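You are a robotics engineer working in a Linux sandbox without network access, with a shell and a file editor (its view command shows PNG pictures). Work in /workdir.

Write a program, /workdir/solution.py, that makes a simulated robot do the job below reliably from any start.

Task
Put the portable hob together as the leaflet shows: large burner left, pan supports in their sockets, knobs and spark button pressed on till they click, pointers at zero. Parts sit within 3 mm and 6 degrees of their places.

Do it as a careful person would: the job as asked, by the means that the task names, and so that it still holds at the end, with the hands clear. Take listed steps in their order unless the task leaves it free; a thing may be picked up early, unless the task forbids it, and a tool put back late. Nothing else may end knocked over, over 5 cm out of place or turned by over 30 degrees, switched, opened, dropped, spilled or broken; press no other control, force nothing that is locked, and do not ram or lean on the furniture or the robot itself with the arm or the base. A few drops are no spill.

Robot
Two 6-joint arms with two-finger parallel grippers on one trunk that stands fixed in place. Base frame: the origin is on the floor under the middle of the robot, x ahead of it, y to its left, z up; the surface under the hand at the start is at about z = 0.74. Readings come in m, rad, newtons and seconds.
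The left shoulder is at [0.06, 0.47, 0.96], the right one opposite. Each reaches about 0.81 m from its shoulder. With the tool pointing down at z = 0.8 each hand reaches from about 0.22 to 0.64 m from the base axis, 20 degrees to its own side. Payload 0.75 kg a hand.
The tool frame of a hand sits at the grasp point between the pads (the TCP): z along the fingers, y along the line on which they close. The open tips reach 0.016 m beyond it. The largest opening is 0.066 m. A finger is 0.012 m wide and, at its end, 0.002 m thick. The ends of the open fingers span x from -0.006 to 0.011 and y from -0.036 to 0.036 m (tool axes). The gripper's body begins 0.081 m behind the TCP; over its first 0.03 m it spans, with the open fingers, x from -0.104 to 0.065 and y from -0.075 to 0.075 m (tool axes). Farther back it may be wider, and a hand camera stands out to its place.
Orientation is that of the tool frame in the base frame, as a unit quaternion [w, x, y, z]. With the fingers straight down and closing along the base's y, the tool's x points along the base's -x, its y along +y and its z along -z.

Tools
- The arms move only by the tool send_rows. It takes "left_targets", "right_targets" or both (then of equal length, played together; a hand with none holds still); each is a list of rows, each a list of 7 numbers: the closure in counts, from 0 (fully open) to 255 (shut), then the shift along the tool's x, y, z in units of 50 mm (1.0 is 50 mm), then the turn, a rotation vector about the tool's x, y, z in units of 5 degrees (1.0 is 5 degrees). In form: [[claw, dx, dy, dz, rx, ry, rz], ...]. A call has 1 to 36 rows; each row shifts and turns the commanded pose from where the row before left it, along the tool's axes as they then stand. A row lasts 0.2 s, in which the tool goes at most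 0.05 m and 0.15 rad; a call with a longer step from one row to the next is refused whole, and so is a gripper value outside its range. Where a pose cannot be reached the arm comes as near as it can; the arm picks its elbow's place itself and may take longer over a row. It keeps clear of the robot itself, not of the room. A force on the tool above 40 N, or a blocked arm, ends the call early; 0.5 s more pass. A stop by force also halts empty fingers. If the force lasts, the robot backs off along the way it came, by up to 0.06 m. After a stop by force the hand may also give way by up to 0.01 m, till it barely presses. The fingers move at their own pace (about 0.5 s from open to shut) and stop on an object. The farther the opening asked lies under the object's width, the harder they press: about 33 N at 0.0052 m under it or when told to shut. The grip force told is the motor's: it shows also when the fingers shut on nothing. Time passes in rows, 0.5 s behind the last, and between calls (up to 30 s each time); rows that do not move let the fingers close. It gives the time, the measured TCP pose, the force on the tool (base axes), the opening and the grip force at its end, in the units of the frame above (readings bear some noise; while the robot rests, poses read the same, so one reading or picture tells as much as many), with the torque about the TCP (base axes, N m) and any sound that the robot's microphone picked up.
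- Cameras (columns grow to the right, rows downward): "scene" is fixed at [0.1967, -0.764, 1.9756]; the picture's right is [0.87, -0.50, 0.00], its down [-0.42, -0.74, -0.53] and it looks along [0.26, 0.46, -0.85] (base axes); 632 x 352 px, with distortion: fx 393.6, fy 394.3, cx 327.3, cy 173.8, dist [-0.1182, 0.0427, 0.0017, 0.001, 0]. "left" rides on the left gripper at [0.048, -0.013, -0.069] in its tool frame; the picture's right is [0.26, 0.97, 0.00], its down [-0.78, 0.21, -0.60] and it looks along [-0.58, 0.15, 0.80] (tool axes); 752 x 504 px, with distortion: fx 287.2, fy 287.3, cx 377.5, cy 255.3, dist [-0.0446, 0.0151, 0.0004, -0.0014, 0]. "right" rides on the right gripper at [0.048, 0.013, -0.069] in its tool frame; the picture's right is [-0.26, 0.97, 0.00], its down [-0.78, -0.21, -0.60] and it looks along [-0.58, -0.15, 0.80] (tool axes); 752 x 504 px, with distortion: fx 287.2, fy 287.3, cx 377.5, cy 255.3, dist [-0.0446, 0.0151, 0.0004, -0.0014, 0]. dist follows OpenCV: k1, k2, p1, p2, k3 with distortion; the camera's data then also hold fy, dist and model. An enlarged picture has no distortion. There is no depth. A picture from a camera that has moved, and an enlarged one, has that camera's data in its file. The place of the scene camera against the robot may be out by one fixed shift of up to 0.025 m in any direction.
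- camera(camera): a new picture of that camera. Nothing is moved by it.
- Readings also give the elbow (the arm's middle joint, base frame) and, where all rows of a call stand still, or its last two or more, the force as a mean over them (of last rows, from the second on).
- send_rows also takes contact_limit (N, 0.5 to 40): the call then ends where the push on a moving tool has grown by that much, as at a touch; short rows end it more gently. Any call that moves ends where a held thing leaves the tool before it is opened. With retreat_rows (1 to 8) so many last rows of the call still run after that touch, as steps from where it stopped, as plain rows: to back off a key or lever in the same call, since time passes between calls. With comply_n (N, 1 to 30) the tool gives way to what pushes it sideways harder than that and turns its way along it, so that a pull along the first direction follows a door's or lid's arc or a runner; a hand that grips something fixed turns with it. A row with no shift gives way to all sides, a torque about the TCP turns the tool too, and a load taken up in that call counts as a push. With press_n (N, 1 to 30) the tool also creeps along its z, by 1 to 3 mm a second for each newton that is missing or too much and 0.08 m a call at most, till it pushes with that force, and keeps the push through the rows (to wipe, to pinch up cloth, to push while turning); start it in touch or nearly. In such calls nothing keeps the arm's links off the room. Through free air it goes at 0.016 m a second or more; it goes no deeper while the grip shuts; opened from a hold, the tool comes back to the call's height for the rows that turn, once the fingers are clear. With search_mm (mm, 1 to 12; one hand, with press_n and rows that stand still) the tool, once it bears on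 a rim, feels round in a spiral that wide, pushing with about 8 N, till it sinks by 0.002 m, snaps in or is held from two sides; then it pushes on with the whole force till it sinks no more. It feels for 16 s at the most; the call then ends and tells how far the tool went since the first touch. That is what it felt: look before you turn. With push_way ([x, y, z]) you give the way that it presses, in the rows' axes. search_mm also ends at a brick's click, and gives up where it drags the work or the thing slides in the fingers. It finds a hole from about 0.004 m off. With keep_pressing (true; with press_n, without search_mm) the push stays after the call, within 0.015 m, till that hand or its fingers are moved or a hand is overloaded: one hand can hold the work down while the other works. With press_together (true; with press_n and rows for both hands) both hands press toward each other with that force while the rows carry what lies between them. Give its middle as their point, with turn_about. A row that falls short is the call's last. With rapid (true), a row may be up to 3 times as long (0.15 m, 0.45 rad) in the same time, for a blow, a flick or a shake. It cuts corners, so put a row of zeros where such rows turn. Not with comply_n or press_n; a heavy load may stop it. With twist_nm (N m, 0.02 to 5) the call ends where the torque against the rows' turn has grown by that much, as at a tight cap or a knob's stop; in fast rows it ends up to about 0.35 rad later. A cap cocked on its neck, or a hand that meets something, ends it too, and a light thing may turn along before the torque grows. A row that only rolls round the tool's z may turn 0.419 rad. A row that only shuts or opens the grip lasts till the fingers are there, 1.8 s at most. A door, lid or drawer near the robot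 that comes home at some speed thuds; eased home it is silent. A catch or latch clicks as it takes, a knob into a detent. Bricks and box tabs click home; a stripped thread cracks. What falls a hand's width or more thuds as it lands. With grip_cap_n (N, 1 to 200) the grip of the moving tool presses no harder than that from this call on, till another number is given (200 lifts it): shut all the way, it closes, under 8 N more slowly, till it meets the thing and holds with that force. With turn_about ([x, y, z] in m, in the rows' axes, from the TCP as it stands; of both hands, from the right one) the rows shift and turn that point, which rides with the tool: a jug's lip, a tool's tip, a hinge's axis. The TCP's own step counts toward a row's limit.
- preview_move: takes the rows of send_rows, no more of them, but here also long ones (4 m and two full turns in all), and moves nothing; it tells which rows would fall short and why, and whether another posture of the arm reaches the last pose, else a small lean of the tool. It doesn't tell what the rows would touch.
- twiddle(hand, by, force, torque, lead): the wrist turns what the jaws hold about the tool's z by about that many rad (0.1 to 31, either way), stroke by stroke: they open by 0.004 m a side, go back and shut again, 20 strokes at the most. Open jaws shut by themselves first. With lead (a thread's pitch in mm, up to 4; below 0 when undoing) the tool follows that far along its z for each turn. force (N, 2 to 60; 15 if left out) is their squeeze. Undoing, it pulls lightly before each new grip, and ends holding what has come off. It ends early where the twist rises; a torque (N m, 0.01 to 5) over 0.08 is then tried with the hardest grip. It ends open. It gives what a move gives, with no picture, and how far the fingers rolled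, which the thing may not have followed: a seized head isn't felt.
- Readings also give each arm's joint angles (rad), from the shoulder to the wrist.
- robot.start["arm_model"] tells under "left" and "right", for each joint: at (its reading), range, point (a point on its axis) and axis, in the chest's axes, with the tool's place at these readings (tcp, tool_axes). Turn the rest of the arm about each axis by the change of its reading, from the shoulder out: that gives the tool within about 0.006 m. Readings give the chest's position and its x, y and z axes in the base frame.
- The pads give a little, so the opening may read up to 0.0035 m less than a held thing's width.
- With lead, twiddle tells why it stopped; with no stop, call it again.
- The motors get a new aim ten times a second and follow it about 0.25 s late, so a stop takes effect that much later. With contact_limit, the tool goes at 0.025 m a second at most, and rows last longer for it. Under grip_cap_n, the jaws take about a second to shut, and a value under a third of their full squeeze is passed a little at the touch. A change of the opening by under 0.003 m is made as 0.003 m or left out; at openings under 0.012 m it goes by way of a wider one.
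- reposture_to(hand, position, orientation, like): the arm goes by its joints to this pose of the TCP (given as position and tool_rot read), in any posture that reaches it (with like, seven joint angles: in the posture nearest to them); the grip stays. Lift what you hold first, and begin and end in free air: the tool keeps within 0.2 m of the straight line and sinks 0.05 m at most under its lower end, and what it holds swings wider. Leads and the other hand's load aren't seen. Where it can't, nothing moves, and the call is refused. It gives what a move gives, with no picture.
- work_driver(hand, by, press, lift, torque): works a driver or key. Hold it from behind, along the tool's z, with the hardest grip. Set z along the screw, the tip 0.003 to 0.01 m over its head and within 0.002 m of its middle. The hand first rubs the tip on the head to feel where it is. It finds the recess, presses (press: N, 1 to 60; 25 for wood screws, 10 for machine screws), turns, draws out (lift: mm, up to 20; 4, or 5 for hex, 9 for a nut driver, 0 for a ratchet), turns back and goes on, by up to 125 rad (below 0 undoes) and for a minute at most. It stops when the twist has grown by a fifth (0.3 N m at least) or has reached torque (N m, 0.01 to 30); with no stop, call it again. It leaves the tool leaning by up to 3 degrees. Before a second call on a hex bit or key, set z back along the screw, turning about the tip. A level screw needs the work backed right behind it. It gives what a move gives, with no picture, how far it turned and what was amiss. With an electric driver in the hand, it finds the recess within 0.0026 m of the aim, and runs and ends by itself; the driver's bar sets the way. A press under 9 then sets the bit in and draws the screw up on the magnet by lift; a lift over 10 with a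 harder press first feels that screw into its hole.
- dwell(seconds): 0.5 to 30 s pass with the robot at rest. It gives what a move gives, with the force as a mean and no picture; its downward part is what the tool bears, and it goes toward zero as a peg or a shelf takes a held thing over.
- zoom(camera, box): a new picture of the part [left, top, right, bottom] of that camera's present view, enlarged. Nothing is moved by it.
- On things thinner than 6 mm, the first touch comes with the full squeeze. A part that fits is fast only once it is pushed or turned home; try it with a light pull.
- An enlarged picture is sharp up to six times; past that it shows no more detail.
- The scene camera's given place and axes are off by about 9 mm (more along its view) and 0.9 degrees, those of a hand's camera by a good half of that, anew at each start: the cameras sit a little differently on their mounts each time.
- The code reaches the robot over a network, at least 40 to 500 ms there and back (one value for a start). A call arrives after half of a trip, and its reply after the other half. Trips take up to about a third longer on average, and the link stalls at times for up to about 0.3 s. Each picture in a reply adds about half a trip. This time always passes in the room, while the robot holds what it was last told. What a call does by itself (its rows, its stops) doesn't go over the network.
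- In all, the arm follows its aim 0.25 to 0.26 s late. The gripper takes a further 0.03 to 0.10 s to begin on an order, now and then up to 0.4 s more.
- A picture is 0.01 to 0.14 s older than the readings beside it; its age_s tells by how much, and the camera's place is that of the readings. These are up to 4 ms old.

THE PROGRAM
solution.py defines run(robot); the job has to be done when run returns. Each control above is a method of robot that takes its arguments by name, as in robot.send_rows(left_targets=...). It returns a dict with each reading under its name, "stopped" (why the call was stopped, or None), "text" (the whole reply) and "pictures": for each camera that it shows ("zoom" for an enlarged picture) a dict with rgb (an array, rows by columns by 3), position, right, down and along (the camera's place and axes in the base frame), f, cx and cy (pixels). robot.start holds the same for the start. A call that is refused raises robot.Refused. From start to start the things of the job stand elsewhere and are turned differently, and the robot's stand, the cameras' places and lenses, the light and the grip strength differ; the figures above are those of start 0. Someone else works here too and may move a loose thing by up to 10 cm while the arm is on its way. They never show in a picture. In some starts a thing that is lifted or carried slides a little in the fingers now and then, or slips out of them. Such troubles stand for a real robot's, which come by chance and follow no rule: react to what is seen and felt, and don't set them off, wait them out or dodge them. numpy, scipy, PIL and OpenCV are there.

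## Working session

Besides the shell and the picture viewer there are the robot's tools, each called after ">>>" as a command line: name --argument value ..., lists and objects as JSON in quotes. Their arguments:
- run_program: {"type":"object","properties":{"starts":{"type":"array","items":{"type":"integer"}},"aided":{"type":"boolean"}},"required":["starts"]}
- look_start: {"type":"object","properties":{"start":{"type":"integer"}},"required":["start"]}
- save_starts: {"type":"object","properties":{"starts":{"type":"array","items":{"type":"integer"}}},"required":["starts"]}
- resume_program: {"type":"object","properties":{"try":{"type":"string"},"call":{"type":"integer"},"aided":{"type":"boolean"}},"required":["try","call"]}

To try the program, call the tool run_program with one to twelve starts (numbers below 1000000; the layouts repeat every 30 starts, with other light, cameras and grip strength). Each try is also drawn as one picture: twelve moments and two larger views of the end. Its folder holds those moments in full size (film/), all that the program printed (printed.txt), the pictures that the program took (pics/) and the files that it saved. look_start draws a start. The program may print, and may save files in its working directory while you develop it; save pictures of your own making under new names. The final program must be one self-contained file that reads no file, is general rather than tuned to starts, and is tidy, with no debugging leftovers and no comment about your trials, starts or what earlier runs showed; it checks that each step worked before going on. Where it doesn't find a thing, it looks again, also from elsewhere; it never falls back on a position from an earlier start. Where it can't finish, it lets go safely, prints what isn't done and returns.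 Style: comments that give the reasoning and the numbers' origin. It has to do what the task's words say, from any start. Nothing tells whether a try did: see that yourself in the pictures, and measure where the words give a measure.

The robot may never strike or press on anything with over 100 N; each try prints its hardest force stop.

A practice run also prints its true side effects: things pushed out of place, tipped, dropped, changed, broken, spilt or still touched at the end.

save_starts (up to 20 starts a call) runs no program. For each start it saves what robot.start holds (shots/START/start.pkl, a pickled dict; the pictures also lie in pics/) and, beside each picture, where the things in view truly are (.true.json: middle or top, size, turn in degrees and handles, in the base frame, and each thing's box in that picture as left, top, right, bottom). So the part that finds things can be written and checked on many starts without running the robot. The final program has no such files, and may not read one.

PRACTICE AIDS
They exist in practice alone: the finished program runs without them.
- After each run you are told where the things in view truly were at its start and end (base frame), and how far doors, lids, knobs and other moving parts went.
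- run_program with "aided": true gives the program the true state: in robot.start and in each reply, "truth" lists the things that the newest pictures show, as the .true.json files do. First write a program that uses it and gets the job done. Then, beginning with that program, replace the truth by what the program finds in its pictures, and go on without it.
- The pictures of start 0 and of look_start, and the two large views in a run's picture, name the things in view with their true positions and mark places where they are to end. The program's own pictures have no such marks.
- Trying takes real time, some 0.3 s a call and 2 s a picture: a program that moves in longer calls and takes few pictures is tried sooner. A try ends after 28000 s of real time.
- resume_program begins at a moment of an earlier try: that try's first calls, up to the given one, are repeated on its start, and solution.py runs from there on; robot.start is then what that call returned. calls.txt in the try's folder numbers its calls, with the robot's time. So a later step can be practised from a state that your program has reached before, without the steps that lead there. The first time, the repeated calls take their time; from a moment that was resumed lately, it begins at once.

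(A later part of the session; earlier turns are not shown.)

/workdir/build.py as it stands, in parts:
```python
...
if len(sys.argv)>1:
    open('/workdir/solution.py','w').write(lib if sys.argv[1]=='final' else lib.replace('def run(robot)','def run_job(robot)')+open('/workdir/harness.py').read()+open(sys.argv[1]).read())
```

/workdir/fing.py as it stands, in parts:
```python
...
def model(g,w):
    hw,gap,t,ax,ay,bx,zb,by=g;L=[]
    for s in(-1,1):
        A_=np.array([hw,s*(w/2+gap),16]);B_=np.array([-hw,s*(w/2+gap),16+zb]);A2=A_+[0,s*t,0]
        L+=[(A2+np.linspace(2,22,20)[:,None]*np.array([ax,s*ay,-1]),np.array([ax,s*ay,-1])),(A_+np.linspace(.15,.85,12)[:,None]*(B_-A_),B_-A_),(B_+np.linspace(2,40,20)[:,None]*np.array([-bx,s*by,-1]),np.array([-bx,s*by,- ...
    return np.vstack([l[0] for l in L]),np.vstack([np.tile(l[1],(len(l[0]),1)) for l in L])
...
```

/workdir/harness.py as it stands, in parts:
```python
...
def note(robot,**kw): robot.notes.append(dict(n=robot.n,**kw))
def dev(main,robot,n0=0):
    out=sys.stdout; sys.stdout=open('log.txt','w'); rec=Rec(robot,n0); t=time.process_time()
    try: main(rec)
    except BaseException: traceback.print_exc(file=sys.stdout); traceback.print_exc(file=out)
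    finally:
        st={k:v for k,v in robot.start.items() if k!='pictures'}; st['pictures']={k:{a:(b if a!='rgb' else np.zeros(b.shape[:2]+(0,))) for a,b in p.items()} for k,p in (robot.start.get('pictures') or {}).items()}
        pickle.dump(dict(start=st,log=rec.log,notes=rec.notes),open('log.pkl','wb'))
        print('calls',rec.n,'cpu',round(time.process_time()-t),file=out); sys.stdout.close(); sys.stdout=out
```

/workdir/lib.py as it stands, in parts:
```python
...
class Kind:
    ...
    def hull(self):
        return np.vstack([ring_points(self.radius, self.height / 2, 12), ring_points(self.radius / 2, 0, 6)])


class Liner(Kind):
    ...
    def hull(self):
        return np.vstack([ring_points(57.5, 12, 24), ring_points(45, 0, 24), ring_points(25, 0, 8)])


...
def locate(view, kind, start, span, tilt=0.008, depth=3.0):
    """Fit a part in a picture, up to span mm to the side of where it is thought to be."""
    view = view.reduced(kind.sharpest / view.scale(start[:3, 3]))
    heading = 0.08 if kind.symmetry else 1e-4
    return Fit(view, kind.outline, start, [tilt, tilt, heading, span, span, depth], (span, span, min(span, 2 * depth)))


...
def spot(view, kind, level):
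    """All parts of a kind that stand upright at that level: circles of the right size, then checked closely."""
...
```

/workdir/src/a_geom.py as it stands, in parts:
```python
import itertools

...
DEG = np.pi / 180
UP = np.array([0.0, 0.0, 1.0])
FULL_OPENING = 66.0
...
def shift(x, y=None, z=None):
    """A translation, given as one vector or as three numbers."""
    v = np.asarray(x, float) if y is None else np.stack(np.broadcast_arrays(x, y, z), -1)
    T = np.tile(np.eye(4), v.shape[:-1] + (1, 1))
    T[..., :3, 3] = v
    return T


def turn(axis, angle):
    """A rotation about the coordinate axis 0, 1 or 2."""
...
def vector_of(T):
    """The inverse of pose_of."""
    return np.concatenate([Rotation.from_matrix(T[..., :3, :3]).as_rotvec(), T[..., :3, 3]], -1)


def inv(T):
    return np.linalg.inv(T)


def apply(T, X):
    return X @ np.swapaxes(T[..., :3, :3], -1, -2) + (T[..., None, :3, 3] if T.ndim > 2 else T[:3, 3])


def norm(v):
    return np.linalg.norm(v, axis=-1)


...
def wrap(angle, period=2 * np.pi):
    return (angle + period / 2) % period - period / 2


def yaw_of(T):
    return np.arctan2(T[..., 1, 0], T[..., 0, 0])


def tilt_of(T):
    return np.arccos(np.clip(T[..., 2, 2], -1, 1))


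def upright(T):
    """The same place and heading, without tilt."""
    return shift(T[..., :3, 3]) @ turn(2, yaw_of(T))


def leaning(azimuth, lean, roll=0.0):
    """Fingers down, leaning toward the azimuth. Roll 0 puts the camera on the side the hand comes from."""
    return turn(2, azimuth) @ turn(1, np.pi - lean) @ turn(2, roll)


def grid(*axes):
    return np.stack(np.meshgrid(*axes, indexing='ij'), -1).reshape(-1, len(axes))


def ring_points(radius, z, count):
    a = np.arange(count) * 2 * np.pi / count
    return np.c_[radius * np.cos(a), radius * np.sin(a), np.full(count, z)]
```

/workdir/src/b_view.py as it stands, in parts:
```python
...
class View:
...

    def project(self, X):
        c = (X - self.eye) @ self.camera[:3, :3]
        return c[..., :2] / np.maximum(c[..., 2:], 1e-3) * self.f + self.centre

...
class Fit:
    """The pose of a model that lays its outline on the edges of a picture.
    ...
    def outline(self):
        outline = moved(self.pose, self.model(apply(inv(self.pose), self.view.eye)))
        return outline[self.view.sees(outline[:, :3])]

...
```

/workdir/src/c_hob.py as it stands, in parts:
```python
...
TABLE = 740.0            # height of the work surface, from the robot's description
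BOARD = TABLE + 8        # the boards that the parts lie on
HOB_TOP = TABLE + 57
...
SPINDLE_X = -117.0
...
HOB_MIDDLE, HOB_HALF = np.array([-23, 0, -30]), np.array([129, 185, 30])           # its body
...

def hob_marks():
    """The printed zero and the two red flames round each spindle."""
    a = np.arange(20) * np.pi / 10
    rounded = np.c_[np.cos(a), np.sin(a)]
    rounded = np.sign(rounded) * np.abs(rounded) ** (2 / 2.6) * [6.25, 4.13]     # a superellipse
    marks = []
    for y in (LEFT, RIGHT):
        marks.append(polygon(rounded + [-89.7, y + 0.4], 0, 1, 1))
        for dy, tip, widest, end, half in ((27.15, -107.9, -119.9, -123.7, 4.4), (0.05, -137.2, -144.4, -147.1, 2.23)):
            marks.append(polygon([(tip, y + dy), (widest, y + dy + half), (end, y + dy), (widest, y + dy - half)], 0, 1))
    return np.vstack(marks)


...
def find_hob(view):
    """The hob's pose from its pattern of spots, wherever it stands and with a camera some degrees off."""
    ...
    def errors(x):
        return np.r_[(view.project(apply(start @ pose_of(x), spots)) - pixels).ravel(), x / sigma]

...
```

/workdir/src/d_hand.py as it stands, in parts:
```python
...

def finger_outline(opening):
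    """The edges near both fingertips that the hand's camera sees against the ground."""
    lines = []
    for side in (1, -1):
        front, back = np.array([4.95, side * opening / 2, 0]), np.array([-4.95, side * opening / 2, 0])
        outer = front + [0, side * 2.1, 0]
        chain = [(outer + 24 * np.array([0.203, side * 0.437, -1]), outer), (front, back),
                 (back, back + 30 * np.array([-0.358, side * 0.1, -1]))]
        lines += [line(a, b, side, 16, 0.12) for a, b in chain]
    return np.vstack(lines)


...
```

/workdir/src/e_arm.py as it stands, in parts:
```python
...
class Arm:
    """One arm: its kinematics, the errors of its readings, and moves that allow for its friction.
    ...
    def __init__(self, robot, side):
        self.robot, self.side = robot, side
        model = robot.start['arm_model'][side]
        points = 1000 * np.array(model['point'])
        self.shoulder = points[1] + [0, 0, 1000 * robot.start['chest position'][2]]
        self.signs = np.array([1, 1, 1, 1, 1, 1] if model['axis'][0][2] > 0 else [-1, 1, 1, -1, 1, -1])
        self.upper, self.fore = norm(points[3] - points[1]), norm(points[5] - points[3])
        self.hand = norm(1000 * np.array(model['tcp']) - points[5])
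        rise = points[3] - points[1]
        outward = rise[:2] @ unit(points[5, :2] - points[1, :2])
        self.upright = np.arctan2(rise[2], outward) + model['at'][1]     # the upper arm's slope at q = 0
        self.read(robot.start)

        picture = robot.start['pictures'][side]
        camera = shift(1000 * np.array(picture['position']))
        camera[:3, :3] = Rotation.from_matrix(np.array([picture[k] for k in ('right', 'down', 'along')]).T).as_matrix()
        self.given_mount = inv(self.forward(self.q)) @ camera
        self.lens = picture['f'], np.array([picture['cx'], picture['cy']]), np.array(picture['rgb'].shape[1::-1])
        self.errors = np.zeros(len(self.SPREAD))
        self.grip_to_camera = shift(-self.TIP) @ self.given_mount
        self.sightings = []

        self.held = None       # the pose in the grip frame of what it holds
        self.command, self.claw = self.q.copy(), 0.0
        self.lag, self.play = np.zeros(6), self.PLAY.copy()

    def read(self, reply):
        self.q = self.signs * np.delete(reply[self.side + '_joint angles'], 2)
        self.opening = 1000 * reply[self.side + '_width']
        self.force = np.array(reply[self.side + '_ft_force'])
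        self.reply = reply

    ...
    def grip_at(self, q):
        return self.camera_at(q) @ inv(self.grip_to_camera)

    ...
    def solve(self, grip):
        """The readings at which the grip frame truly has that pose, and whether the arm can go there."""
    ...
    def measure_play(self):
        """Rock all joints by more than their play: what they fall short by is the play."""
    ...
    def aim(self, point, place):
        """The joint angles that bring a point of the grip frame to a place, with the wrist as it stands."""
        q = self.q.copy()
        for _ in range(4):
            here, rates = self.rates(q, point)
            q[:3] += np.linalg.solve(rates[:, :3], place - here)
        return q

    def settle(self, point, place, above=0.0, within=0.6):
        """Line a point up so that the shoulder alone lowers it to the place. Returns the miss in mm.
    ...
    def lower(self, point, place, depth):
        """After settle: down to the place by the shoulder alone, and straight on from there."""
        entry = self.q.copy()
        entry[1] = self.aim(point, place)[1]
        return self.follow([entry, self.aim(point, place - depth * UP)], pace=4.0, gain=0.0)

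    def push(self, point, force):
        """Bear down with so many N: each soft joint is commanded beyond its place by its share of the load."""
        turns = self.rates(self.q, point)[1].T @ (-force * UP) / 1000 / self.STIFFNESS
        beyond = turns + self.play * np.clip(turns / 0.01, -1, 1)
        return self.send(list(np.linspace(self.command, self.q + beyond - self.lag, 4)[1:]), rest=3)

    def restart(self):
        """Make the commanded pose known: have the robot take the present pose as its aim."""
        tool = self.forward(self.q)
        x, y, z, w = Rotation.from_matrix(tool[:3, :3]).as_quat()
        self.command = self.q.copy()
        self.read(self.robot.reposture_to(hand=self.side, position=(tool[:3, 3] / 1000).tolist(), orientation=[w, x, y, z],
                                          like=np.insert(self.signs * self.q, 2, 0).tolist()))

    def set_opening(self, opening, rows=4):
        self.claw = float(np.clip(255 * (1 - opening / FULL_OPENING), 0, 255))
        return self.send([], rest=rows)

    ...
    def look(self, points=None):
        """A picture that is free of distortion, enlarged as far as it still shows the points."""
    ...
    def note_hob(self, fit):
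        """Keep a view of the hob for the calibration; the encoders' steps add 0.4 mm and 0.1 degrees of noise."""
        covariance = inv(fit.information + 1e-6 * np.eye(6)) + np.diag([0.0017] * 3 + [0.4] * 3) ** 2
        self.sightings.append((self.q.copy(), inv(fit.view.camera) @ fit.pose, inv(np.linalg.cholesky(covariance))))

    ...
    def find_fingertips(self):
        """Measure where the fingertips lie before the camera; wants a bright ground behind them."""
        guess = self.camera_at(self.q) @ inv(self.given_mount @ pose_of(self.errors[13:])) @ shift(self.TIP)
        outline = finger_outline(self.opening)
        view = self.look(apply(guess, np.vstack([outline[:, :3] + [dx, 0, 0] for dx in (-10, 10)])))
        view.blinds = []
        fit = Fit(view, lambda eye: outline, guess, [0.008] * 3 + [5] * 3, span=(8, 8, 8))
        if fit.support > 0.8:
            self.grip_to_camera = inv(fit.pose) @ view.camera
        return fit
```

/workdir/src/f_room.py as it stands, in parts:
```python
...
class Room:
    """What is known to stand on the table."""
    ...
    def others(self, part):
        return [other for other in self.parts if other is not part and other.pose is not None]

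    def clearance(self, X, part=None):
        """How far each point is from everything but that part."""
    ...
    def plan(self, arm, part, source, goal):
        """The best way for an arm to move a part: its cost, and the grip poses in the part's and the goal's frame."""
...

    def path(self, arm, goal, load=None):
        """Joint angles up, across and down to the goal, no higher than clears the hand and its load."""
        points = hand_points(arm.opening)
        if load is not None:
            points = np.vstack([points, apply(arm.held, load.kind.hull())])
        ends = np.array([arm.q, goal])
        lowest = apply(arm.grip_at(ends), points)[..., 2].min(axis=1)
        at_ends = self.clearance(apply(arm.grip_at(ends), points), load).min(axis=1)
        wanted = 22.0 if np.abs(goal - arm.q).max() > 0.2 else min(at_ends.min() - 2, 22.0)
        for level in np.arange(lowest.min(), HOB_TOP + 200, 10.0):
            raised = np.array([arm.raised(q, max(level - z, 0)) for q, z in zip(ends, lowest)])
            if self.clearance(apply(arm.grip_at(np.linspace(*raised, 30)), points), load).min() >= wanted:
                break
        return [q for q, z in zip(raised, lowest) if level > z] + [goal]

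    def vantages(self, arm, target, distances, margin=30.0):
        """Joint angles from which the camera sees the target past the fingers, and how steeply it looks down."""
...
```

```bash
cd /workdir && cat > src/g_job.py <<'E'


# ---------------------------------------------------------------- the job

class Setback(Exception):
    """A step did not work out; the part is looked at afresh and tried again."""


def offset(seat, pose, kind):
    """How far a pose is from a seat: sideways and upward in mm, and turned or tilted in rad."""
    miss = inv(seat) @ pose
    turned = abs(wrap(yaw_of(miss), 2 * np.pi / kind.symmetry)) if kind.symmetry else 0.0
    return norm(miss[:2, 3]), miss[2, 3], max(tilt_of(miss), turned)


class Job:
    def __init__(self, robot):
        self.room = Room()
        self.arms = [Arm(robot, 'right'), Arm(robot, 'left')]
        self.out = list(self.arms)          # the arms that are not parked

    # -- getting about

    def travel(self, arm, goal, load=None):
        """Move an arm, after parking the other: they share the room over the hob."""
        for other in [other for other in self.out if other is not arm]:
            self.park(other)
        self.out = [arm]
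        if not arm.follow(self.room.path(arm, goal, load), pace=42):
            raise Setback('the arm was stopped on its way')

    def park(self, arm):
        home = shift(330, 0.9 * arm.shoulder[1], TABLE + 290) @ leaning(0, 0.1)
        arm.follow(self.room.path(arm, arm.solve(home)[0]), pace=42)
        self.out.remove(arm)

    def survey(self, arm, target):
        """A wide picture of a place from as straight above as the arm can get, or None."""
        q, steepness = self.room.vantages(arm, target, [250])
        if not len(q):
            return None
        self.travel(arm, q[np.argmax(5 * steepness - 0.3 * norm(q - arm.q))])
        return arm.look()

    # -- seeing

    def calibrate(self, arm):
        """Find the hob, and learn from it how far the arm and its camera are from what they read."""
        room, known = self.room, self.room.hob is not None
        targets = [room.hob[:3, 3]] if known else []
        for target in targets + list(grid([500, 400], [-60, 100, -220], [HOB_TOP])):
            view = self.survey(arm, target)
            fit = view and find_hob(view)
            if fit:
                break
        else:
            raise Setback('the hob is not to be seen')
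        arm.measure_play()
        room.hob = room.hob if known else on_table(fit.pose)
        tried = [arm.q]
        for _ in range(12):
            if fit:
                arm.note_hob(fit)
                room.hob = arm.calibrate(room.hob, 5 if known else 50)
            if len(arm.sightings) == 6:
                break
            # Each next view is from the posture least like those before, which tells the errors apart.
            q, _ = room.vantages(arm, apply(room.hob, np.array([-50, 0, 0])), [180, 260], 45)
            novelty = np.min([norm((q - seen) * [3, 3, 3, 1, 2, 1]) for seen in tried], axis=0)
            self.travel(arm, q[np.argmax(novelty - 0.35 * norm(q - arm.q))])
            tried.append(arm.q)
            fit = find_hob(arm.look())
            if fit and not arm.knows_fingertips:
                arm.find_fingertips()

    def see_hob(self, view, part):
        """The hob as this picture shows it, which cancels what error the arm still has in this posture."""
        view = view.behind([(other.pose, other.kind.solid) for other in self.room.others(None)])
        fit = Fit(view, hob_outline, self.room.hob, [0.008, 0.008, 0.01, 3, 3, 2], (6, 6, 3))
        if fit.support < 0.5 or fit.count < 40:
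            raise Setback('the hob is not where it was')
        self.room.hob = on_table(fit.pose)
        return fit.pose

    def see_part(self, view, part, span, tilt, depth):
        """Measure a part afresh near its last pose."""
        fit = locate(view, part.kind, part.pose, span, tilt, depth)
        if fit.support < 0.5 or fit.count < 30:
            part.pose = None
            raise Setback('it is not where it was expected')
        part.pose = fit.pose

    def see_held(self, arm, part, goal):
        """Measure the held part and the hob in one picture. Returns the goal in the base frame."""
        part.pose = arm.grip @ arm.held
        view = arm.look(np.vstack([apply(part.pose, part.kind.hull()), apply(self.room.hob @ goal, ring_points(80, 0, 12))]))
        self.see_part(view, part, 4, 0.06, 2)
        arm.held = inv(arm.grip) @ part.pose
        return self.see_hob(view, part) @ goal

    def take_stock(self, view):
        """Give each part that is missing a place, if the picture shows one of its kind that is not accounted for."""
        room, found = self.room, []
        for kind in {part.kind for part in room.parts if part.pose is None}:
            for level in (BOARD - 2, HOB_TOP):
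                for fit in spot(view, kind, level):
                    on_hob = np.all(np.abs(apply(inv(room.hob), fit.pose[:3, 3]) - HOB_MIDDLE)[:2] < HOB_HALF[:2])
                    if on_hob == (level == HOB_TOP):
                        found.append((fit.support, kind, fit.pose))
        for _, kind, pose in sorted(found, key=lambda entry: -entry[0]):
            missing = [part for part in room.parts if part.kind is kind and part.pose is None]
            if missing and all(norm(other.pose[:2, 3] - pose[:2, 3]) > 20 for other in room.others(None)):
                missing[0].pose = upright(pose)

    def search(self, wanted, near=None):
        """Look over the table, from beside the hob outward or from a place outward, till those parts are found."""
        sides = [side * y for y in (310, 450) for side in (1, -1)]
        targets = np.vstack([grid([-80, 50], [y], [BOARD - HOB_TOP]) for y in sides] + [grid([-110, 20], [-90, 90], [0])])
        targets = apply(self.room.hob, targets)
        if near is not None:
            targets = np.vstack([near, targets[np.argsort(norm(targets - near))]])
        for target in targets:
            if all(part.pose is not None for part in wanted):
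                break
            view = self.survey(min(self.arms, key=lambda arm: norm(arm.shoulder - target)), target)
            if view:
                self.take_stock(view)

    # -- handling

    def route(self, part):
        """The next move for a part: the arm, the goal in the hob's frame, and the grip there and at the part.

        If no arm can take it straight to its seat, it is first put down where one can.
        """
        room, kind = self.room, part.kind

        def best(source, goal):
            return min(((*room.plan(arm, part, source, room.hob @ goal), arm, goal) for arm in self.arms), key=lambda way: way[0])

        ways = [best(part.pose, part.seat)]
        if ways[0][0] > 7:
            for stop in room.stops(part):
                cost, *way = best(part.pose, stop)
                if np.isfinite(cost):
                    ways.append((cost + best(room.hob @ stop, part.seat)[0], *way))
        cost, *way = min(ways, key=lambda way: way[0])
        if not np.isfinite(cost):
            raise Setback('no arm can take it to its seat')
        return way

    def pick(self, arm, part, hold):
        kind, planned = part.kind, part.pose[:3, 3]

        def grip(gap):
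            """The grip pose, drawn back till the fingertips are that far over the part."""
            T = upright(part.pose) @ hold
            back = -T[:3, 2] if kind.approach is None else -kind.approach
            return T if gap is None else shift(back * (gap + kind.height - kind.grip_height) / back[2]) @ T

        arm.claw = claw_for(kind.opening)
        for gap, span in ((28, 16), (7, 4)):
            self.travel(arm, arm.solve(grip(gap))[0])
            view = arm.look(apply(part.pose, ring_points(kind.radius + span + 12, kind.height / 2, 12)))
            self.see_part(view, part, span, 0.01, 3)
            if norm(part.pose[:3, 3] - planned) > 12:
                raise Setback('it has moved')
        for _ in range(3):
            miss = vector_of(inv(grip(7)) @ arm.grip)
            if abs(miss[4]) < 1.2 and norm(miss[3:]) < 3 and norm(miss[:3]) < 2 * DEG:
                break
            arm.follow([arm.solve(grip(7))[0]], gain=0.6)
        arm.follow([arm.solve(grip(None))[0]], pace=6, gain=0.6)
        arm.settle(np.zeros(3), grip(None)[:3, 3], within=1.0)
        arm.held = inv(arm.grip) @ part.pose
        arm.set_opening(0)
        if not -5 < arm.opening - kind.width < 2:
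            raise Setback('the fingers did not close on it')
        arm.held[1, 3] += 0
        self.lift(arm, kind.entry + 8)

    def lift(self, arm, height):
        if not arm.follow([arm.aim(np.zeros(3), arm.grip[:3, 3] + height * UP)], pace=7, gain=0.6):
            raise Setback('the arm was stopped in lifting it')

    def place(self, arm, part, goal):
        """Lower the held part into its goal and see that it is in."""
        kind = part.kind

        def over(seat, gap):
            return arm.solve(shift(0, 0, kind.entry + gap) @ seat @ inv(arm.held))[0]

        self.travel(arm, over(self.room.hob @ goal, 22), part)
        seat = self.see_held(arm, part, goal)
        for _ in range(4):
            for _ in range(3):
                arm.follow([over(seat, 5)], pace=10, gain=0.6)
                seat = self.see_held(arm, part, goal)
                if offset(seat, part.pose, kind)[2] < 1.5 * DEG:
                    break
            point, entry = arm.held[:3, 3], seat[:3, 3] + kind.entry * UP
            arm.settle(point, entry, above=4)
            arm.lower(point, entry, kind.entry + 1)
            seat = self.see_held(arm, part, goal)
            aside, above, turned = offset(seat, part.pose, kind)
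            if aside < 2.5 and above < kind.entry - 2.5:
                return
            self.lift(arm, kind.entry + 5 - above)
        raise Setback('it does not go in')

    def press(self, arm, part):
        for force in (8, 16, 24, 31):
            arm.push(arm.held[:3, 3], force)
            if 'click' in arm.reply['text']:
                break
        arm.follow([arm.q], gain=0)

    def release(self, arm, part):
        """Open the fingers and draw them back clear of the part."""
        kind = part.kind
        arm.set_opening(kind.opening)
        arm.held = None
        back = -arm.grip[:3, 2] if kind.approach is None else -kind.approach
        rise = kind.height - kind.grip_height + 22
        arm.follow([arm.aim(np.zeros(3), arm.grip[:3, 3] + back * rise / back[2])], pace=8, gain=0.6)

    def inspect(self, arm, part, goal):
        """How far the part that was let go is from the goal."""
        view = arm.look(apply(self.room.hob @ goal, ring_points(85, 0, 12)))
        self.see_part(view, part, 4, 0.05, 3)
        return offset(self.see_hob(view, part) @ goal, part.pose, part.kind)

    def move(self, part):
        """One leg of a part's way to its seat."""
        start, end, arm, goal = self.route(part)
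        self.pick(arm, part, start)
        self.place(arm, part, goal @ end @ inv(start))
        if part.kind.clicks and goal is part.seat:
            self.press(arm, part)
        self.release(arm, part)
        aside, above, turned = self.inspect(arm, part, goal)
        part.fitted = goal is part.seat and aside < 2.2 and abs(above) < 2.2 and turned < 4.5 * DEG

    def prepare(self):
        for arm in self.arms:
            arm.restart()
        for arm in self.arms:
            self.calibrate(arm)
        self.search(self.room.parts)
E
python - <<'E'
s=open('/workdir/src/f_room.py').read()
s=s.replace("    def path(self, arm",'''    def stops(self, part):
        """Free places on the hob, in its frame, where a part can be put down and taken anew."""
        kind = part.kind
        if kind.entry > 10 and not kind.clicks:          # it has a hole or a stem: on a burner's boss
            twins = [other for other in self.parts if type(other.kind) is type(kind) and other is not part]
            return [twin.seat for twin in twins if not twin.fitted]
        places = [shift(SPINDLE_X, y, 0) for y in (45, -45, 145, -145)]
        rim = ring_points(kind.radius, 5, 16)
        free = [T for T in places if self.clearance(apply(self.hob @ T, rim), part).min() > 4]
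        return [T @ turn(2, yaw) for T in free for yaw in np.arange(0, 360 if kind.symmetry else 1, 20) * DEG]

    def path(self, arm''')
open('/workdir/src/f_room.py','w').write(s)
s=open('/workdir/src/b_view.py').read()
s=s.replace("    def project(self, X):",'''    def behind(self, solids):
        """The same view with more things in the way."""
        view = copy.copy(self)
        view.blinds = self.blinds + [(T, solid) for T, solid in solids if solid is not None]
        return view

    def project(self, X):''')
open('/workdir/src/b_view.py','w').write(s)
s=open('/workdir/src/a_geom.py').read().replace("import itertools","import copy")
open('/workdir/src/a_geom.py','w').write(s)
s=open('/workdir/src/c_hob.py').read()
s=s.replace("def hob_marks():",'''def on_table(hob):
    """The hob's pose with the height and the level that the table gives it."""
    return shift(hob[0, 3], hob[1, 3], HOB_TOP) @ turn(2, yaw_of(hob))


def hob_marks():''')
open('/workdir/src/c_hob.py','w').write(s)
s=open('/workdir/src/e_arm.py').read()
s=s.replace("        self.claw = float(np.clip(255 * (1 - opening / FULL_OPENING), 0, 255))","        self.claw = claw_for(opening)")
s=s.replace("        self.sightings = []","        self.sightings, self.knows_fingertips = [], False")
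s=s.replace("""            self.grip_to_camera = inv(fit.pose) @ view.camera
        return fit
""","""            self.grip_to_camera, self.knows_fingertips = inv(fit.pose) @ view.camera, True
""")
open('/workdir/src/e_arm.py','w').write(s)
s=open('/workdir/src/d_hand.py').read()
s=s.replace("\n\ndef finger_outline",'''
def claw_for(opening):
    return float(np.clip(255 * (1 - opening / FULL_OPENING), 0, 255))


def finger_outline''')
open('/workdir/src/d_hand.py','w').write(s)
s=open('/workdir/harness.py').read()
s+='''
def instrument(rec):
    """log fits and moves"""
    G=globals(); st={}
    def wrapm(cls,name,after):
        f=getattr(cls,name)
        def g(self,*a,**k):
            r=f(self,*a,**k); after(self,r,*a,**k); return r
        setattr(cls,name,g)
    def T(): return 'n%d t%.0f'%(rec.n,next((l[3]['time_s'] for l in rec.log[::-1] if 'time_s' in l[3]),0))
    def looked(arm,v,*a,**k):
        st['v']=v; st['n']=rec.n; note(rec,kind='look',side=arm.side,camera=v.camera,grip=arm.grip,opening=arm.opening,q=arm.q,hob=st['job'].room.hob if 'job' in st else None,held=arm.held)
    wrapm(Arm,'look',looked)
    def fitted(fit,r,view,model,start,*a,**k):
        name=type(model.__self__).__name__+str(int(model.__self__.radius)) if hasattr(model,'__self__') else model.__name__
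        caller=[f.name for f in traceback.extract_stack()]
        o=fit.outline()
        note(rec,kind='fit',name=name,pose=fit.pose,start=start,support=fit.support,count=fit.count,pix=st['v'].project(o[:,:3]),spot='spot' in caller)
        if 'spot' not in caller:
            d=vector_of(inv(start)@fit.pose); print(T(),'  fit',name,'sup %.2f n %d'%(fit.support,fit.count),'d',np.round(d[:3]/DEG,1),np.round(d[3:],1))
    wrapm(Fit,'__init__',fitted)
    ff=Arm.follow
    def follow(arm,path,*a,**k):
        q0=arm.q; r=ff(arm,path,*a,**k); e=arm.grip[:3,3]-arm.grip_at(path[-1])[:3,3]
        print(T(),'  mv',arm.side[0],len(path),'by',np.round(arm.grip_at(path[-1])[:3,3]-arm.grip_at(q0)[:3,3],1),'err',np.round(e,1),'dq',np.round(1e3*(arm.q-path[-1])).astype(int),'F',np.round(arm.force).astype(int),'w %.1f'%arm.opening); return r
    Arm.follow=follow
    wrapm(Arm,'settle',lambda arm,r,*a,**k:print(T(),' settled %.2f'%r))
    wrapm(Arm,'push',lambda arm,r,p,f:print(T(),' push',f,arm.grip[:3,3],arm.force))
    wrapm(Arm,'set_opening',lambda arm,r,*a,**k:print(T(),' opening',a,'%.1f'%arm.opening,arm.reply[arm.side+'_grasp_force']))
    wrapm(Arm,'measure_play',lambda arm,r:print(T(),'play',arm.play*1e3,'lag',arm.lag*1e3))
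    wrapm(Job,'calibrate',lambda j,r,arm:print(T(),'CAL',arm.side,arm.errors[:10]/DEG,arm.errors[10:13],arm.errors[13:16]/DEG,arm.errors[16:],vector_of(j.room.hob)))
    wrapm(Job,'take_stock',lambda j,r,v:print(T(),'stock',[(p.name,np.round(p.pose[:3,3]).tolist(),round(yaw_of(p.pose)/DEG)) for p in j.room.parts if p.pose is not None and not p.fitted and st.get(p.name) is not p.pose and not st.update({p.name:p.pose})]))
    def routed(j,r,p):
        f=lambda G:'az%4.0f lean%3.0f %s'%(np.arctan2(G[1,2],G[0,2])/DEG,np.arccos(-G[2,2])/DEG,'top' if G[2,0]>0 else 'bot')
        print(T(),'ROUTE',p.name,r[2].side,f(p.pose@r[0]),'->',f(j.room.hob@r[3]@r[1]),r[3][:3,3])
    wrapm(Job,'route',routed)
    wrapm(Job,'see_held',lambda j,seat,arm,p,g:print(T(),' held vs seat',np.round(vector_of(inv(seat)@p.pose)*([1/DEG]*3+[1]*3),1)))
    wrapm(Job,'inspect',lambda j,r,arm,p,g:print(T(),'INSPECT',p.name,'aside %.1f above %.1f turned %.1f'%(r[0],r[1],r[2]/DEG),p.pose[:3,3]))
    ji=Job.__init__
    def init(j,*a): ji(j,*a); st['job']=j
    Job.__init__=init
    return st
def checkpoint(job,rec):
    for a in job.arms: a.robot=None
    pickle.dump(job,open('ck%d.pkl'%rec.n,'wb')) if False else open('ck%d.pkl'%rec.n,'wb').write(pickle.dumps(freeze(job)))
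    for a in job.arms: a.robot=rec
    print('CHECKPOINT',rec.n)
def freeze(job):
    arms=[{k:v for k,v in a.__dict__.items() if k not in('robot','reply')} for a in job.arms]
    parts=[{k:v for k,v in p.__dict__.items() if k not in('kind','seat')} for p in job.room.parts]
    return dict(arms=arms,parts=parts,hob=job.room.hob,out=[job.arms.index(a) for a in job.out])
def thaw(rec,folder,n):
    import glob
    d=glob.glob('/workdir/runs/'+folder+'*')[0]; x=pickle.load(open(d+'/ck%d.pkl'%n,'rb'))
    real=rec.start; rec.start=pickle.load(open(d+'/log.pkl','rb'))['start']; job=Job(rec); rec.n=n
    for a,v in zip(job.arms,x['arms']): a.__dict__.update(v); a.reply=real
    for p,v in zip(job.room.parts,x['parts']): p.__dict__.update(v)
    job.room.hob=x['hob']; job.out=[job.arms[i] for i in x['out']]
    return job
START=int(os.getcwd().rsplit('start',1)[1].split('_')[0]) if 'start' in os.getcwd() else -1
'''
s=s.replace("st={k:v for k,v in robot.start.items()","st={k:v for k,v in rec.start.items()").replace("(robot.start.get('pictures') or {}).items()}\n        pickle","(rec.start.get('pictures') or {}).items()}\n        pickle")
s=s.replace("sys.stdout=open('log.txt','w')","sys.stdout=open('log.txt','w',buffering=1)")
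s=s.replace("pickle.dump(job,open('ck%d.pkl'%rec.n,'wb')) if False else ","")
open('/workdir/harness.py','w').write(s)
E
cat > x4.py <<'E'
def main(robot):
    instrument(robot); job=Job(robot); job.prepare(); checkpoint(job,robot)
    sets={0:[0,1],1:[2,3],2:[8,9],4:[12,11,10]}
    for i in sets.get(START,[]):
        part=job.room.parts[i]
        for leg in range(2):
            if part.fitted or part.pose is None: break
            job.move(part); checkpoint(job,robot)
def run(robot): dev(main,robot)
E
python build.py x4.py
```

```text
(no output)
```

>>> run_program --starts '[0,1,2,4]'

```text
start 0: the program ran to its end; ended at 2 s after 2 calls; force stops 0; side effects: none; picture: runs/012_start0/film.png
truly, at the start (base frame, m): portable hob middle [0.561, -0.106, 0.776], turned -87.0 degrees; drip liner middle [0.457, 0.29, 0.755], turned -89.0 degrees; large burner head middle [0.575, 0.168, 0.765], turned -89.0 degrees; large flame ring middle [0.567, -0.358, 0.756], turned -90.0 degrees; large burner cap middle [0.479, -0.358, 0.754], turned -90.0 degrees; pan support middle [0.442, -0.482, 0.779], turned -90.0 degrees; drip liner middle [0.617, 0.294, 0.755], turned -89.0 degrees; small burner head middle [0.66, 0.17, 0.765], turned -89.0 degrees; small flame ring middle [0.402, -0.358, 0.756], turned -90.0 degrees; small burner cap middle [0.649, -0.358, 0.754], turned -90.0 degrees; pan support middle [0.612, -0.482, 0.779], turned -90.0 degrees; hob knob middle [0.5, 0.161, 0.761], turned -64.0 degrees; hob knob middle [0.405, 0.159, 0.761], turned -129.0 degrees; spark button middle [0.452, 0.2, 0.757], turned -179.0 degrees; drip liner board middle [0.538, 0.247, 0.752], turned -89.0 degrees; pan support board middle [0.527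, -0.44, 0.744], turned -90.0 degrees
truly, at the end (base frame, m): portable hob middle [0.561, -0.106, 0.776], turned -87.0 degrees; drip liner middle [0.457, 0.29, 0.755], turned -89.0 degrees; large burner head middle [0.575, 0.168, 0.765], turned -89.0 degrees; large flame ring middle [0.567, -0.358, 0.756], turned -90.0 degrees; large burner cap middle [0.479, -0.358, 0.754], turned -90.0 degrees; pan support middle [0.442, -0.482, 0.779], turned -90.0 degrees; drip liner middle [0.617, 0.294, 0.755], turned -89.0 degrees; small burner head middle [0.66, 0.17, 0.765], turned -89.0 degrees; small flame ring middle [0.402, -0.358, 0.756], turned -90.0 degrees; small burner cap middle [0.649, -0.358, 0.754], turned -90.0 degrees; pan support middle [0.612, -0.482, 0.779], turned -90.0 degrees; hob knob middle [0.5, 0.161, 0.761], turned -64.0 degrees; hob knob middle [0.405, 0.159, 0.761], turned -129.0 degrees; spark button middle [0.452, 0.2, 0.757], turned -179.0 degrees; drip liner board middle [0.538, 0.247, 0.752], turned -89.0 degrees; pan support board middle [0.527, -0.44, 0.744], turned -90.0 degrees
Traceback (most recent call last):
  File "solution.py", line 1350, in dev
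    try: main(rec)
         ~~~~^^^^^
  File "solution.py", line 1417, in main
    instrument(robot); job=Job(robot); job.prepare(); checkpoint(job,robot)
                                       ~~~~~~~~~~~^^
  File "solution.py", line 1325, in prepare
    self.calibrate(arm)
    ~~~~~~~~~~~~~~^^^^^
  File "solution.py", line 1363, in g
    r=f(self,*a,**k); after(self,r,*a,**k); return r
  File "solution.py", line 1129, in calibrate
    view = self.survey(arm, target)
  File "solution.py", line 1119, in survey
    self.travel(arm, q[np.argmax(5 * steepness - 0.3 * norm(q - arm.q))])
    ~~~~~~~~~~~^^^^^^^^^^^^^^^^^^^^^^^^^^^^^^^^^^^^^^^^^^^^^^^^^^^^^^^^^^
  File "solution.py", line 1104, in travel
    self.park(other)
    ~~~~~~~~~^^^^^^^
  File "solution.py", line 1111, in park
    arm.follow(self.room.path(arm, arm.solve(home)[0]), pace=42)
               ~~~~~~~~~~~~~~^^^^^^^^^^^^^^^^^^^^^^^^^
  File "solution.py", line 1064, in path
    return [q for q, z in zip(raised, lowest) if level > z] + [goal]
                              ^^^^^^
UnboundLocalError: cannot access local variable 'raised' where it is not associated with a value
calls 2 cpu 0

start 1: the program ran to its end; ended at 2 s after 2 calls; force stops 0; side effects: none; picture: runs/012_start1/film.png
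truly, at the start (base frame, m): portable hob middle [0.526, -0.106, 0.776], turned -92.0 degrees; drip liner middle [0.468, 0.318, 0.755], turned -90.0 degrees; large burner head middle [0.584, 0.194, 0.765], turned -90.0 degrees; large flame ring middle [0.567, -0.358, 0.756], turned -90.0 degrees; large burner cap middle [0.479, -0.358, 0.754], turned -90.0 degrees; pan support middle [0.442, -0.482, 0.779], turned -90.0 degrees; drip liner middle [0.628, 0.319, 0.755], turned -90.0 degrees; small burner head middle [0.669, 0.195, 0.765], turned -90.0 degrees; small flame ring middle [0.402, -0.358, 0.756], turned -90.0 degrees; small burner cap middle [0.649, -0.358, 0.754], turned -90.0 degrees; pan support middle [0.612, -0.482, 0.779], turned -90.0 degrees; hob knob middle [0.509, 0.189, 0.761], turned -65.0 degrees; hob knob middle [0.414, 0.188, 0.761], turned -130.0 degrees; spark button middle [0.461, 0.228, 0.757], turned -180.0 degrees; drip liner board middle [0.548, 0.274, 0.752], turned -90.0 degrees; pan support board middle [0.527, -0.44, 0.744], turned -90.0 degrees
truly, at the end (base frame, m): portable hob middle [0.526, -0.106, 0.776], turned -92.0 degrees; drip liner middle [0.468, 0.318, 0.755], turned -90.0 degrees; large burner head middle [0.584, 0.194, 0.765], turned -90.0 degrees; large flame ring middle [0.567, -0.358, 0.756], turned -90.0 degrees; large burner cap middle [0.479, -0.358, 0.754], turned -90.0 degrees; pan support middle [0.442, -0.482, 0.779], turned -90.0 degrees; drip liner middle [0.628, 0.319, 0.755], turned -90.0 degrees; small burner head middle [0.669, 0.195, 0.765], turned -90.0 degrees; small flame ring middle [0.402, -0.358, 0.756], turned -90.0 degrees; small burner cap middle [0.649, -0.358, 0.754], turned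 -90.0 degrees; pan support middle [0.612, -0.482, 0.779], turned -90.0 degrees; hob knob middle [0.509, 0.189, 0.761], turned -65.0 degrees; hob knob middle [0.414, 0.188, 0.761], turned -130.0 degrees; spark button middle [0.461, 0.228, 0.757], turned -180.0 degrees; drip liner board middle [0.548, 0.274, 0.752], turned -90.0 degrees; pan support board middle [0.527, -0.44, 0.744], turned -90.0 degrees
Traceback (most recent call last):
  File "solution.py", line 1350, in dev
    try: main(rec)
         ~~~~^^^^^
  File "solution.py", line 1417, in main
    instrument(robot); job=Job(robot); job.prepare(); checkpoint(job,robot)
                                       ~~~~~~~~~~~^^
  File "solution.py", line 1325, in prepare
    self.calibrate(arm)
    ~~~~~~~~~~~~~~^^^^^
  File "solution.py", line 1363, in g
    r=f(self,*a,**k); after(self,r,*a,**k); return r
  File "solution.py", line 1129, in calibrate
    view = self.survey(arm, target)
  File "solution.py", line 1119, in survey
    self.travel(arm, q[np.argmax(5 * steepness - 0.3 * norm(q - arm.q))])
    ~~~~~~~~~~~^^^^^^^^^^^^^^^^^^^^^^^^^^^^^^^^^^^^^^^^^^^^^^^^^^^^^^^^^^
  File "solution.py", line 1104, in travel
    self.park(other)
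    ~~~~~~~~~^^^^^^^
  File "solution.py", line 1111, in park
    arm.follow(self.room.path(arm, arm.solve(home)[0]), pace=42)
               ~~~~~~~~~~~~~~^^^^^^^^^^^^^^^^^^^^^^^^^
  File "solution.py", line 1064, in path
    return [q for q, z in zip(raised, lowest) if level > z] + [goal]
                              ^^^^^^
UnboundLocalError: cannot access local variable 'raised' where it is not associated with a value
calls 2 cpu 0

start 2: the program ran to its end; ended at 2 s after 2 calls; force stops 0; side effects: none; picture: runs/012_start2/film.png
truly, at the start (base frame, m): portable hob middle [0.558, -0.109, 0.776], turned -89.0 degrees; drip liner middle [0.459, 0.292, 0.755], turned -86.0 degrees; large burner head middle [0.582, 0.175, 0.765], turned -86.0 degrees; large flame ring middle [0.567, -0.358, 0.756], turned -90.0 degrees; large burner cap middle [0.479, -0.358, 0.754], turned -90.0 degrees; pan support middle [0.442, -0.482, 0.779], turned -90.0 degrees; drip liner middle [0.619, 0.302, 0.755], turned -86.0 degrees; small burner head middle [0.667, 0.18, 0.765], turned -86.0 degrees; small flame ring middle [0.402, -0.358, 0.756], turned -90.0 degrees; small burner cap middle [0.649, -0.358, 0.754], turned -90.0 degrees; pan support middle [0.612, -0.482, 0.779], turned -90.0 degrees; hob knob middle [0.507, 0.165, 0.761], turned -61.0 degrees; hob knob middle [0.412, 0.159, 0.761], turned -126.0 degrees; spark button middle [0.457, 0.202, 0.757], turned -176.0 degrees; drip liner board middle [0.542, 0.252, 0.752], turned -86.0 degrees; pan support board middle [0.527, -0.44, 0.744], turned -90.0 degrees
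truly, at the end (base frame, m): portable hob middle [0.558, -0.109, 0.776], turned -89.0 degrees; drip liner middle [0.459, 0.292, 0.755], turned -86.0 degrees; large burner head middle [0.582, 0.175, 0.765], turned -86.0 degrees; large flame ring middle [0.567, -0.358, 0.756], turned -90.0 degrees; large burner cap middle [0.479, -0.358, 0.754], turned -90.0 degrees; pan support middle [0.442, -0.482, 0.779], turned -90.0 degrees; drip liner middle [0.619, 0.302, 0.755], turned -86.0 degrees; small burner head middle [0.667, 0.18, 0.765], turned -86.0 degrees; small flame ring middle [0.402, -0.358, 0.756], turned -90.0 degrees; small burner cap middle [0.649, -0.358, 0.754], turned -90.0 degrees; pan support middle [0.612, -0.482, 0.779], turned -90.0 degrees; hob knob middle [0.507, 0.165, 0.761], turned -61.0 degrees; hob knob middle [0.412, 0.159, 0.761], turned -126.0 degrees; spark button middle [0.457, 0.202, 0.757], turned -176.0 degrees; drip liner board middle [0.542, 0.252, 0.752], turned -86.0 degrees; pan support board middle [0.527, -0.44, 0.744], turned -90.0 degrees
Traceback (most recent call last):
  File "solution.py", line 1350, in dev
    try: main(rec)
         ~~~~^^^^^
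  File "solution.py", line 1417, in main
    instrument(robot); job=Job(robot); job.prepare(); checkpoint(job,robot)
                                       ~~~~~~~~~~~^^
  File "solution.py", line 1325, in prepare
    self.calibrate(arm)
    ~~~~~~~~~~~~~~^^^^^
  File "solution.py", line 1363, in g
    r=f(self,*a,**k); after(self,r,*a,**k); return r
  File "solution.py", line 1129, in calibrate
    view = self.survey(arm, target)
  File "solution.py", line 1119, in survey
    self.travel(arm, q[np.argmax(5 * steepness - 0.3 * norm(q - arm.q))])
    ~~~~~~~~~~~^^^^^^^^^^^^^^^^^^^^^^^^^^^^^^^^^^^^^^^^^^^^^^^^^^^^^^^^^^
  File "solution.py", line 1104, in travel
    self.park(other)
    ~~~~~~~~~^^^^^^^
  File "solution.py", line 1111, in park
    arm.follow(self.room.path(arm, arm.solve(home)[0]), pace=42)
               ~~~~~~~~~~~~~~^^^^^^^^^^^^^^^^^^^^^^^^^
  File "solution.py", line 1064, in path
    return [q for q, z in zip(raised, lowest) if level > z] + [goal]
                              ^^^^^^
UnboundLocalError: cannot access local variable 'raised' where it is not associated with a value
calls 2 cpu 0

start 4: the program ran to its end; ended at 2 s after 2 calls; force stops 0; side effects: none; picture: runs/012_start4/film.png
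truly, at the start (base frame, m): portable hob middle [0.542, -0.109, 0.776], turned -88.0 degrees; drip liner middle [0.455, 0.279, 0.755], turned -81.0 degrees; large burner head middle [0.588, 0.173, 0.765], turned -81.0 degrees; large flame ring middle [0.567, -0.358, 0.756], turned -90.0 degrees; large burner cap middle [0.479, -0.358, 0.754], turned -90.0 degrees; pan support middle [0.442, -0.482, 0.779], turned -90.0 degrees; drip liner middle [0.613, 0.304, 0.755], turned -81.0 degrees; small burner head middle [0.672, 0.187, 0.765], turned -81.0 degrees; small flame ring middle [0.402, -0.358, 0.756], turned -90.0 degrees; small burner cap middle [0.649, -0.358, 0.754], turned -90.0 degrees; pan support middle [0.612, -0.482, 0.779], turned -90.0 degrees; hob knob middle [0.515, 0.157, 0.761], turned -56.0 degrees; hob knob middle [0.421, 0.142, 0.761], turned -121.0 degrees; spark button middle [0.462, 0.189, 0.757], turned -171.0 degrees; pan support board middle [0.527, -0.44, 0.744], turned -90.0 degrees; drip liner board middle [0.541, 0.247, 0.752], turned -81.0 degrees
truly, at the end (base frame, m): portable hob middle [0.542, -0.109, 0.776], turned -88.0 degrees; drip liner middle [0.455, 0.279, 0.755], turned -81.0 degrees; large burner head middle [0.588, 0.173, 0.765], turned -81.0 degrees; large flame ring middle [0.567, -0.358, 0.756], turned -90.0 degrees; large burner cap middle [0.479, -0.358, 0.754], turned -90.0 degrees; pan support middle [0.442, -0.482, 0.779], turned -90.0 degrees; drip liner middle [0.613, 0.304, 0.755], turned -81.0 degrees; small burner head middle [0.672, 0.187, 0.765], turned -81.0 degrees; small flame ring middle [0.402, -0.358, 0.756], turned -90.0 degrees; small burner cap middle [0.649, -0.358, 0.754], turned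 -90.0 degrees; pan support middle [0.612, -0.482, 0.779], turned -90.0 degrees; hob knob middle [0.515, 0.157, 0.761], turned -56.0 degrees; hob knob middle [0.421, 0.142, 0.761], turned -121.0 degrees; spark button middle [0.462, 0.189, 0.757], turned -171.0 degrees; pan support board middle [0.527, -0.44, 0.744], turned -90.0 degrees; drip liner board middle [0.541, 0.247, 0.752], turned -81.0 degrees
Traceback (most recent call last):
  File "solution.py", line 1350, in dev
    try: main(rec)
         ~~~~^^^^^
  File "solution.py", line 1417, in main
    instrument(robot); job=Job(robot); job.prepare(); checkpoint(job,robot)
                                       ~~~~~~~~~~~^^
  File "solution.py", line 1325, in prepare
    self.calibrate(arm)
    ~~~~~~~~~~~~~~^^^^^
  File "solution.py", line 1363, in g
    r=f(self,*a,**k); after(self,r,*a,**k); return r
  File "solution.py", line 1129, in calibrate
    view = self.survey(arm, target)
  File "solution.py", line 1119, in survey
    self.travel(arm, q[np.argmax(5 * steepness - 0.3 * norm(q - arm.q))])
    ~~~~~~~~~~~^^^^^^^^^^^^^^^^^^^^^^^^^^^^^^^^^^^^^^^^^^^^^^^^^^^^^^^^^^
  File "solution.py", line 1104, in travel
    self.park(other)
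    ~~~~~~~~~^^^^^^^
  File "solution.py", line 1111, in park
    arm.follow(self.room.path(arm, arm.solve(home)[0]), pace=42)
               ~~~~~~~~~~~~~~^^^^^^^^^^^^^^^^^^^^^^^^^
  File "solution.py", line 1064, in path
    return [q for q, z in zip(raised, lowest) if level > z] + [goal]
                              ^^^^^^
UnboundLocalError: cannot access local variable 'raised' where it is not associated with a value
calls 2 cpu 0
```

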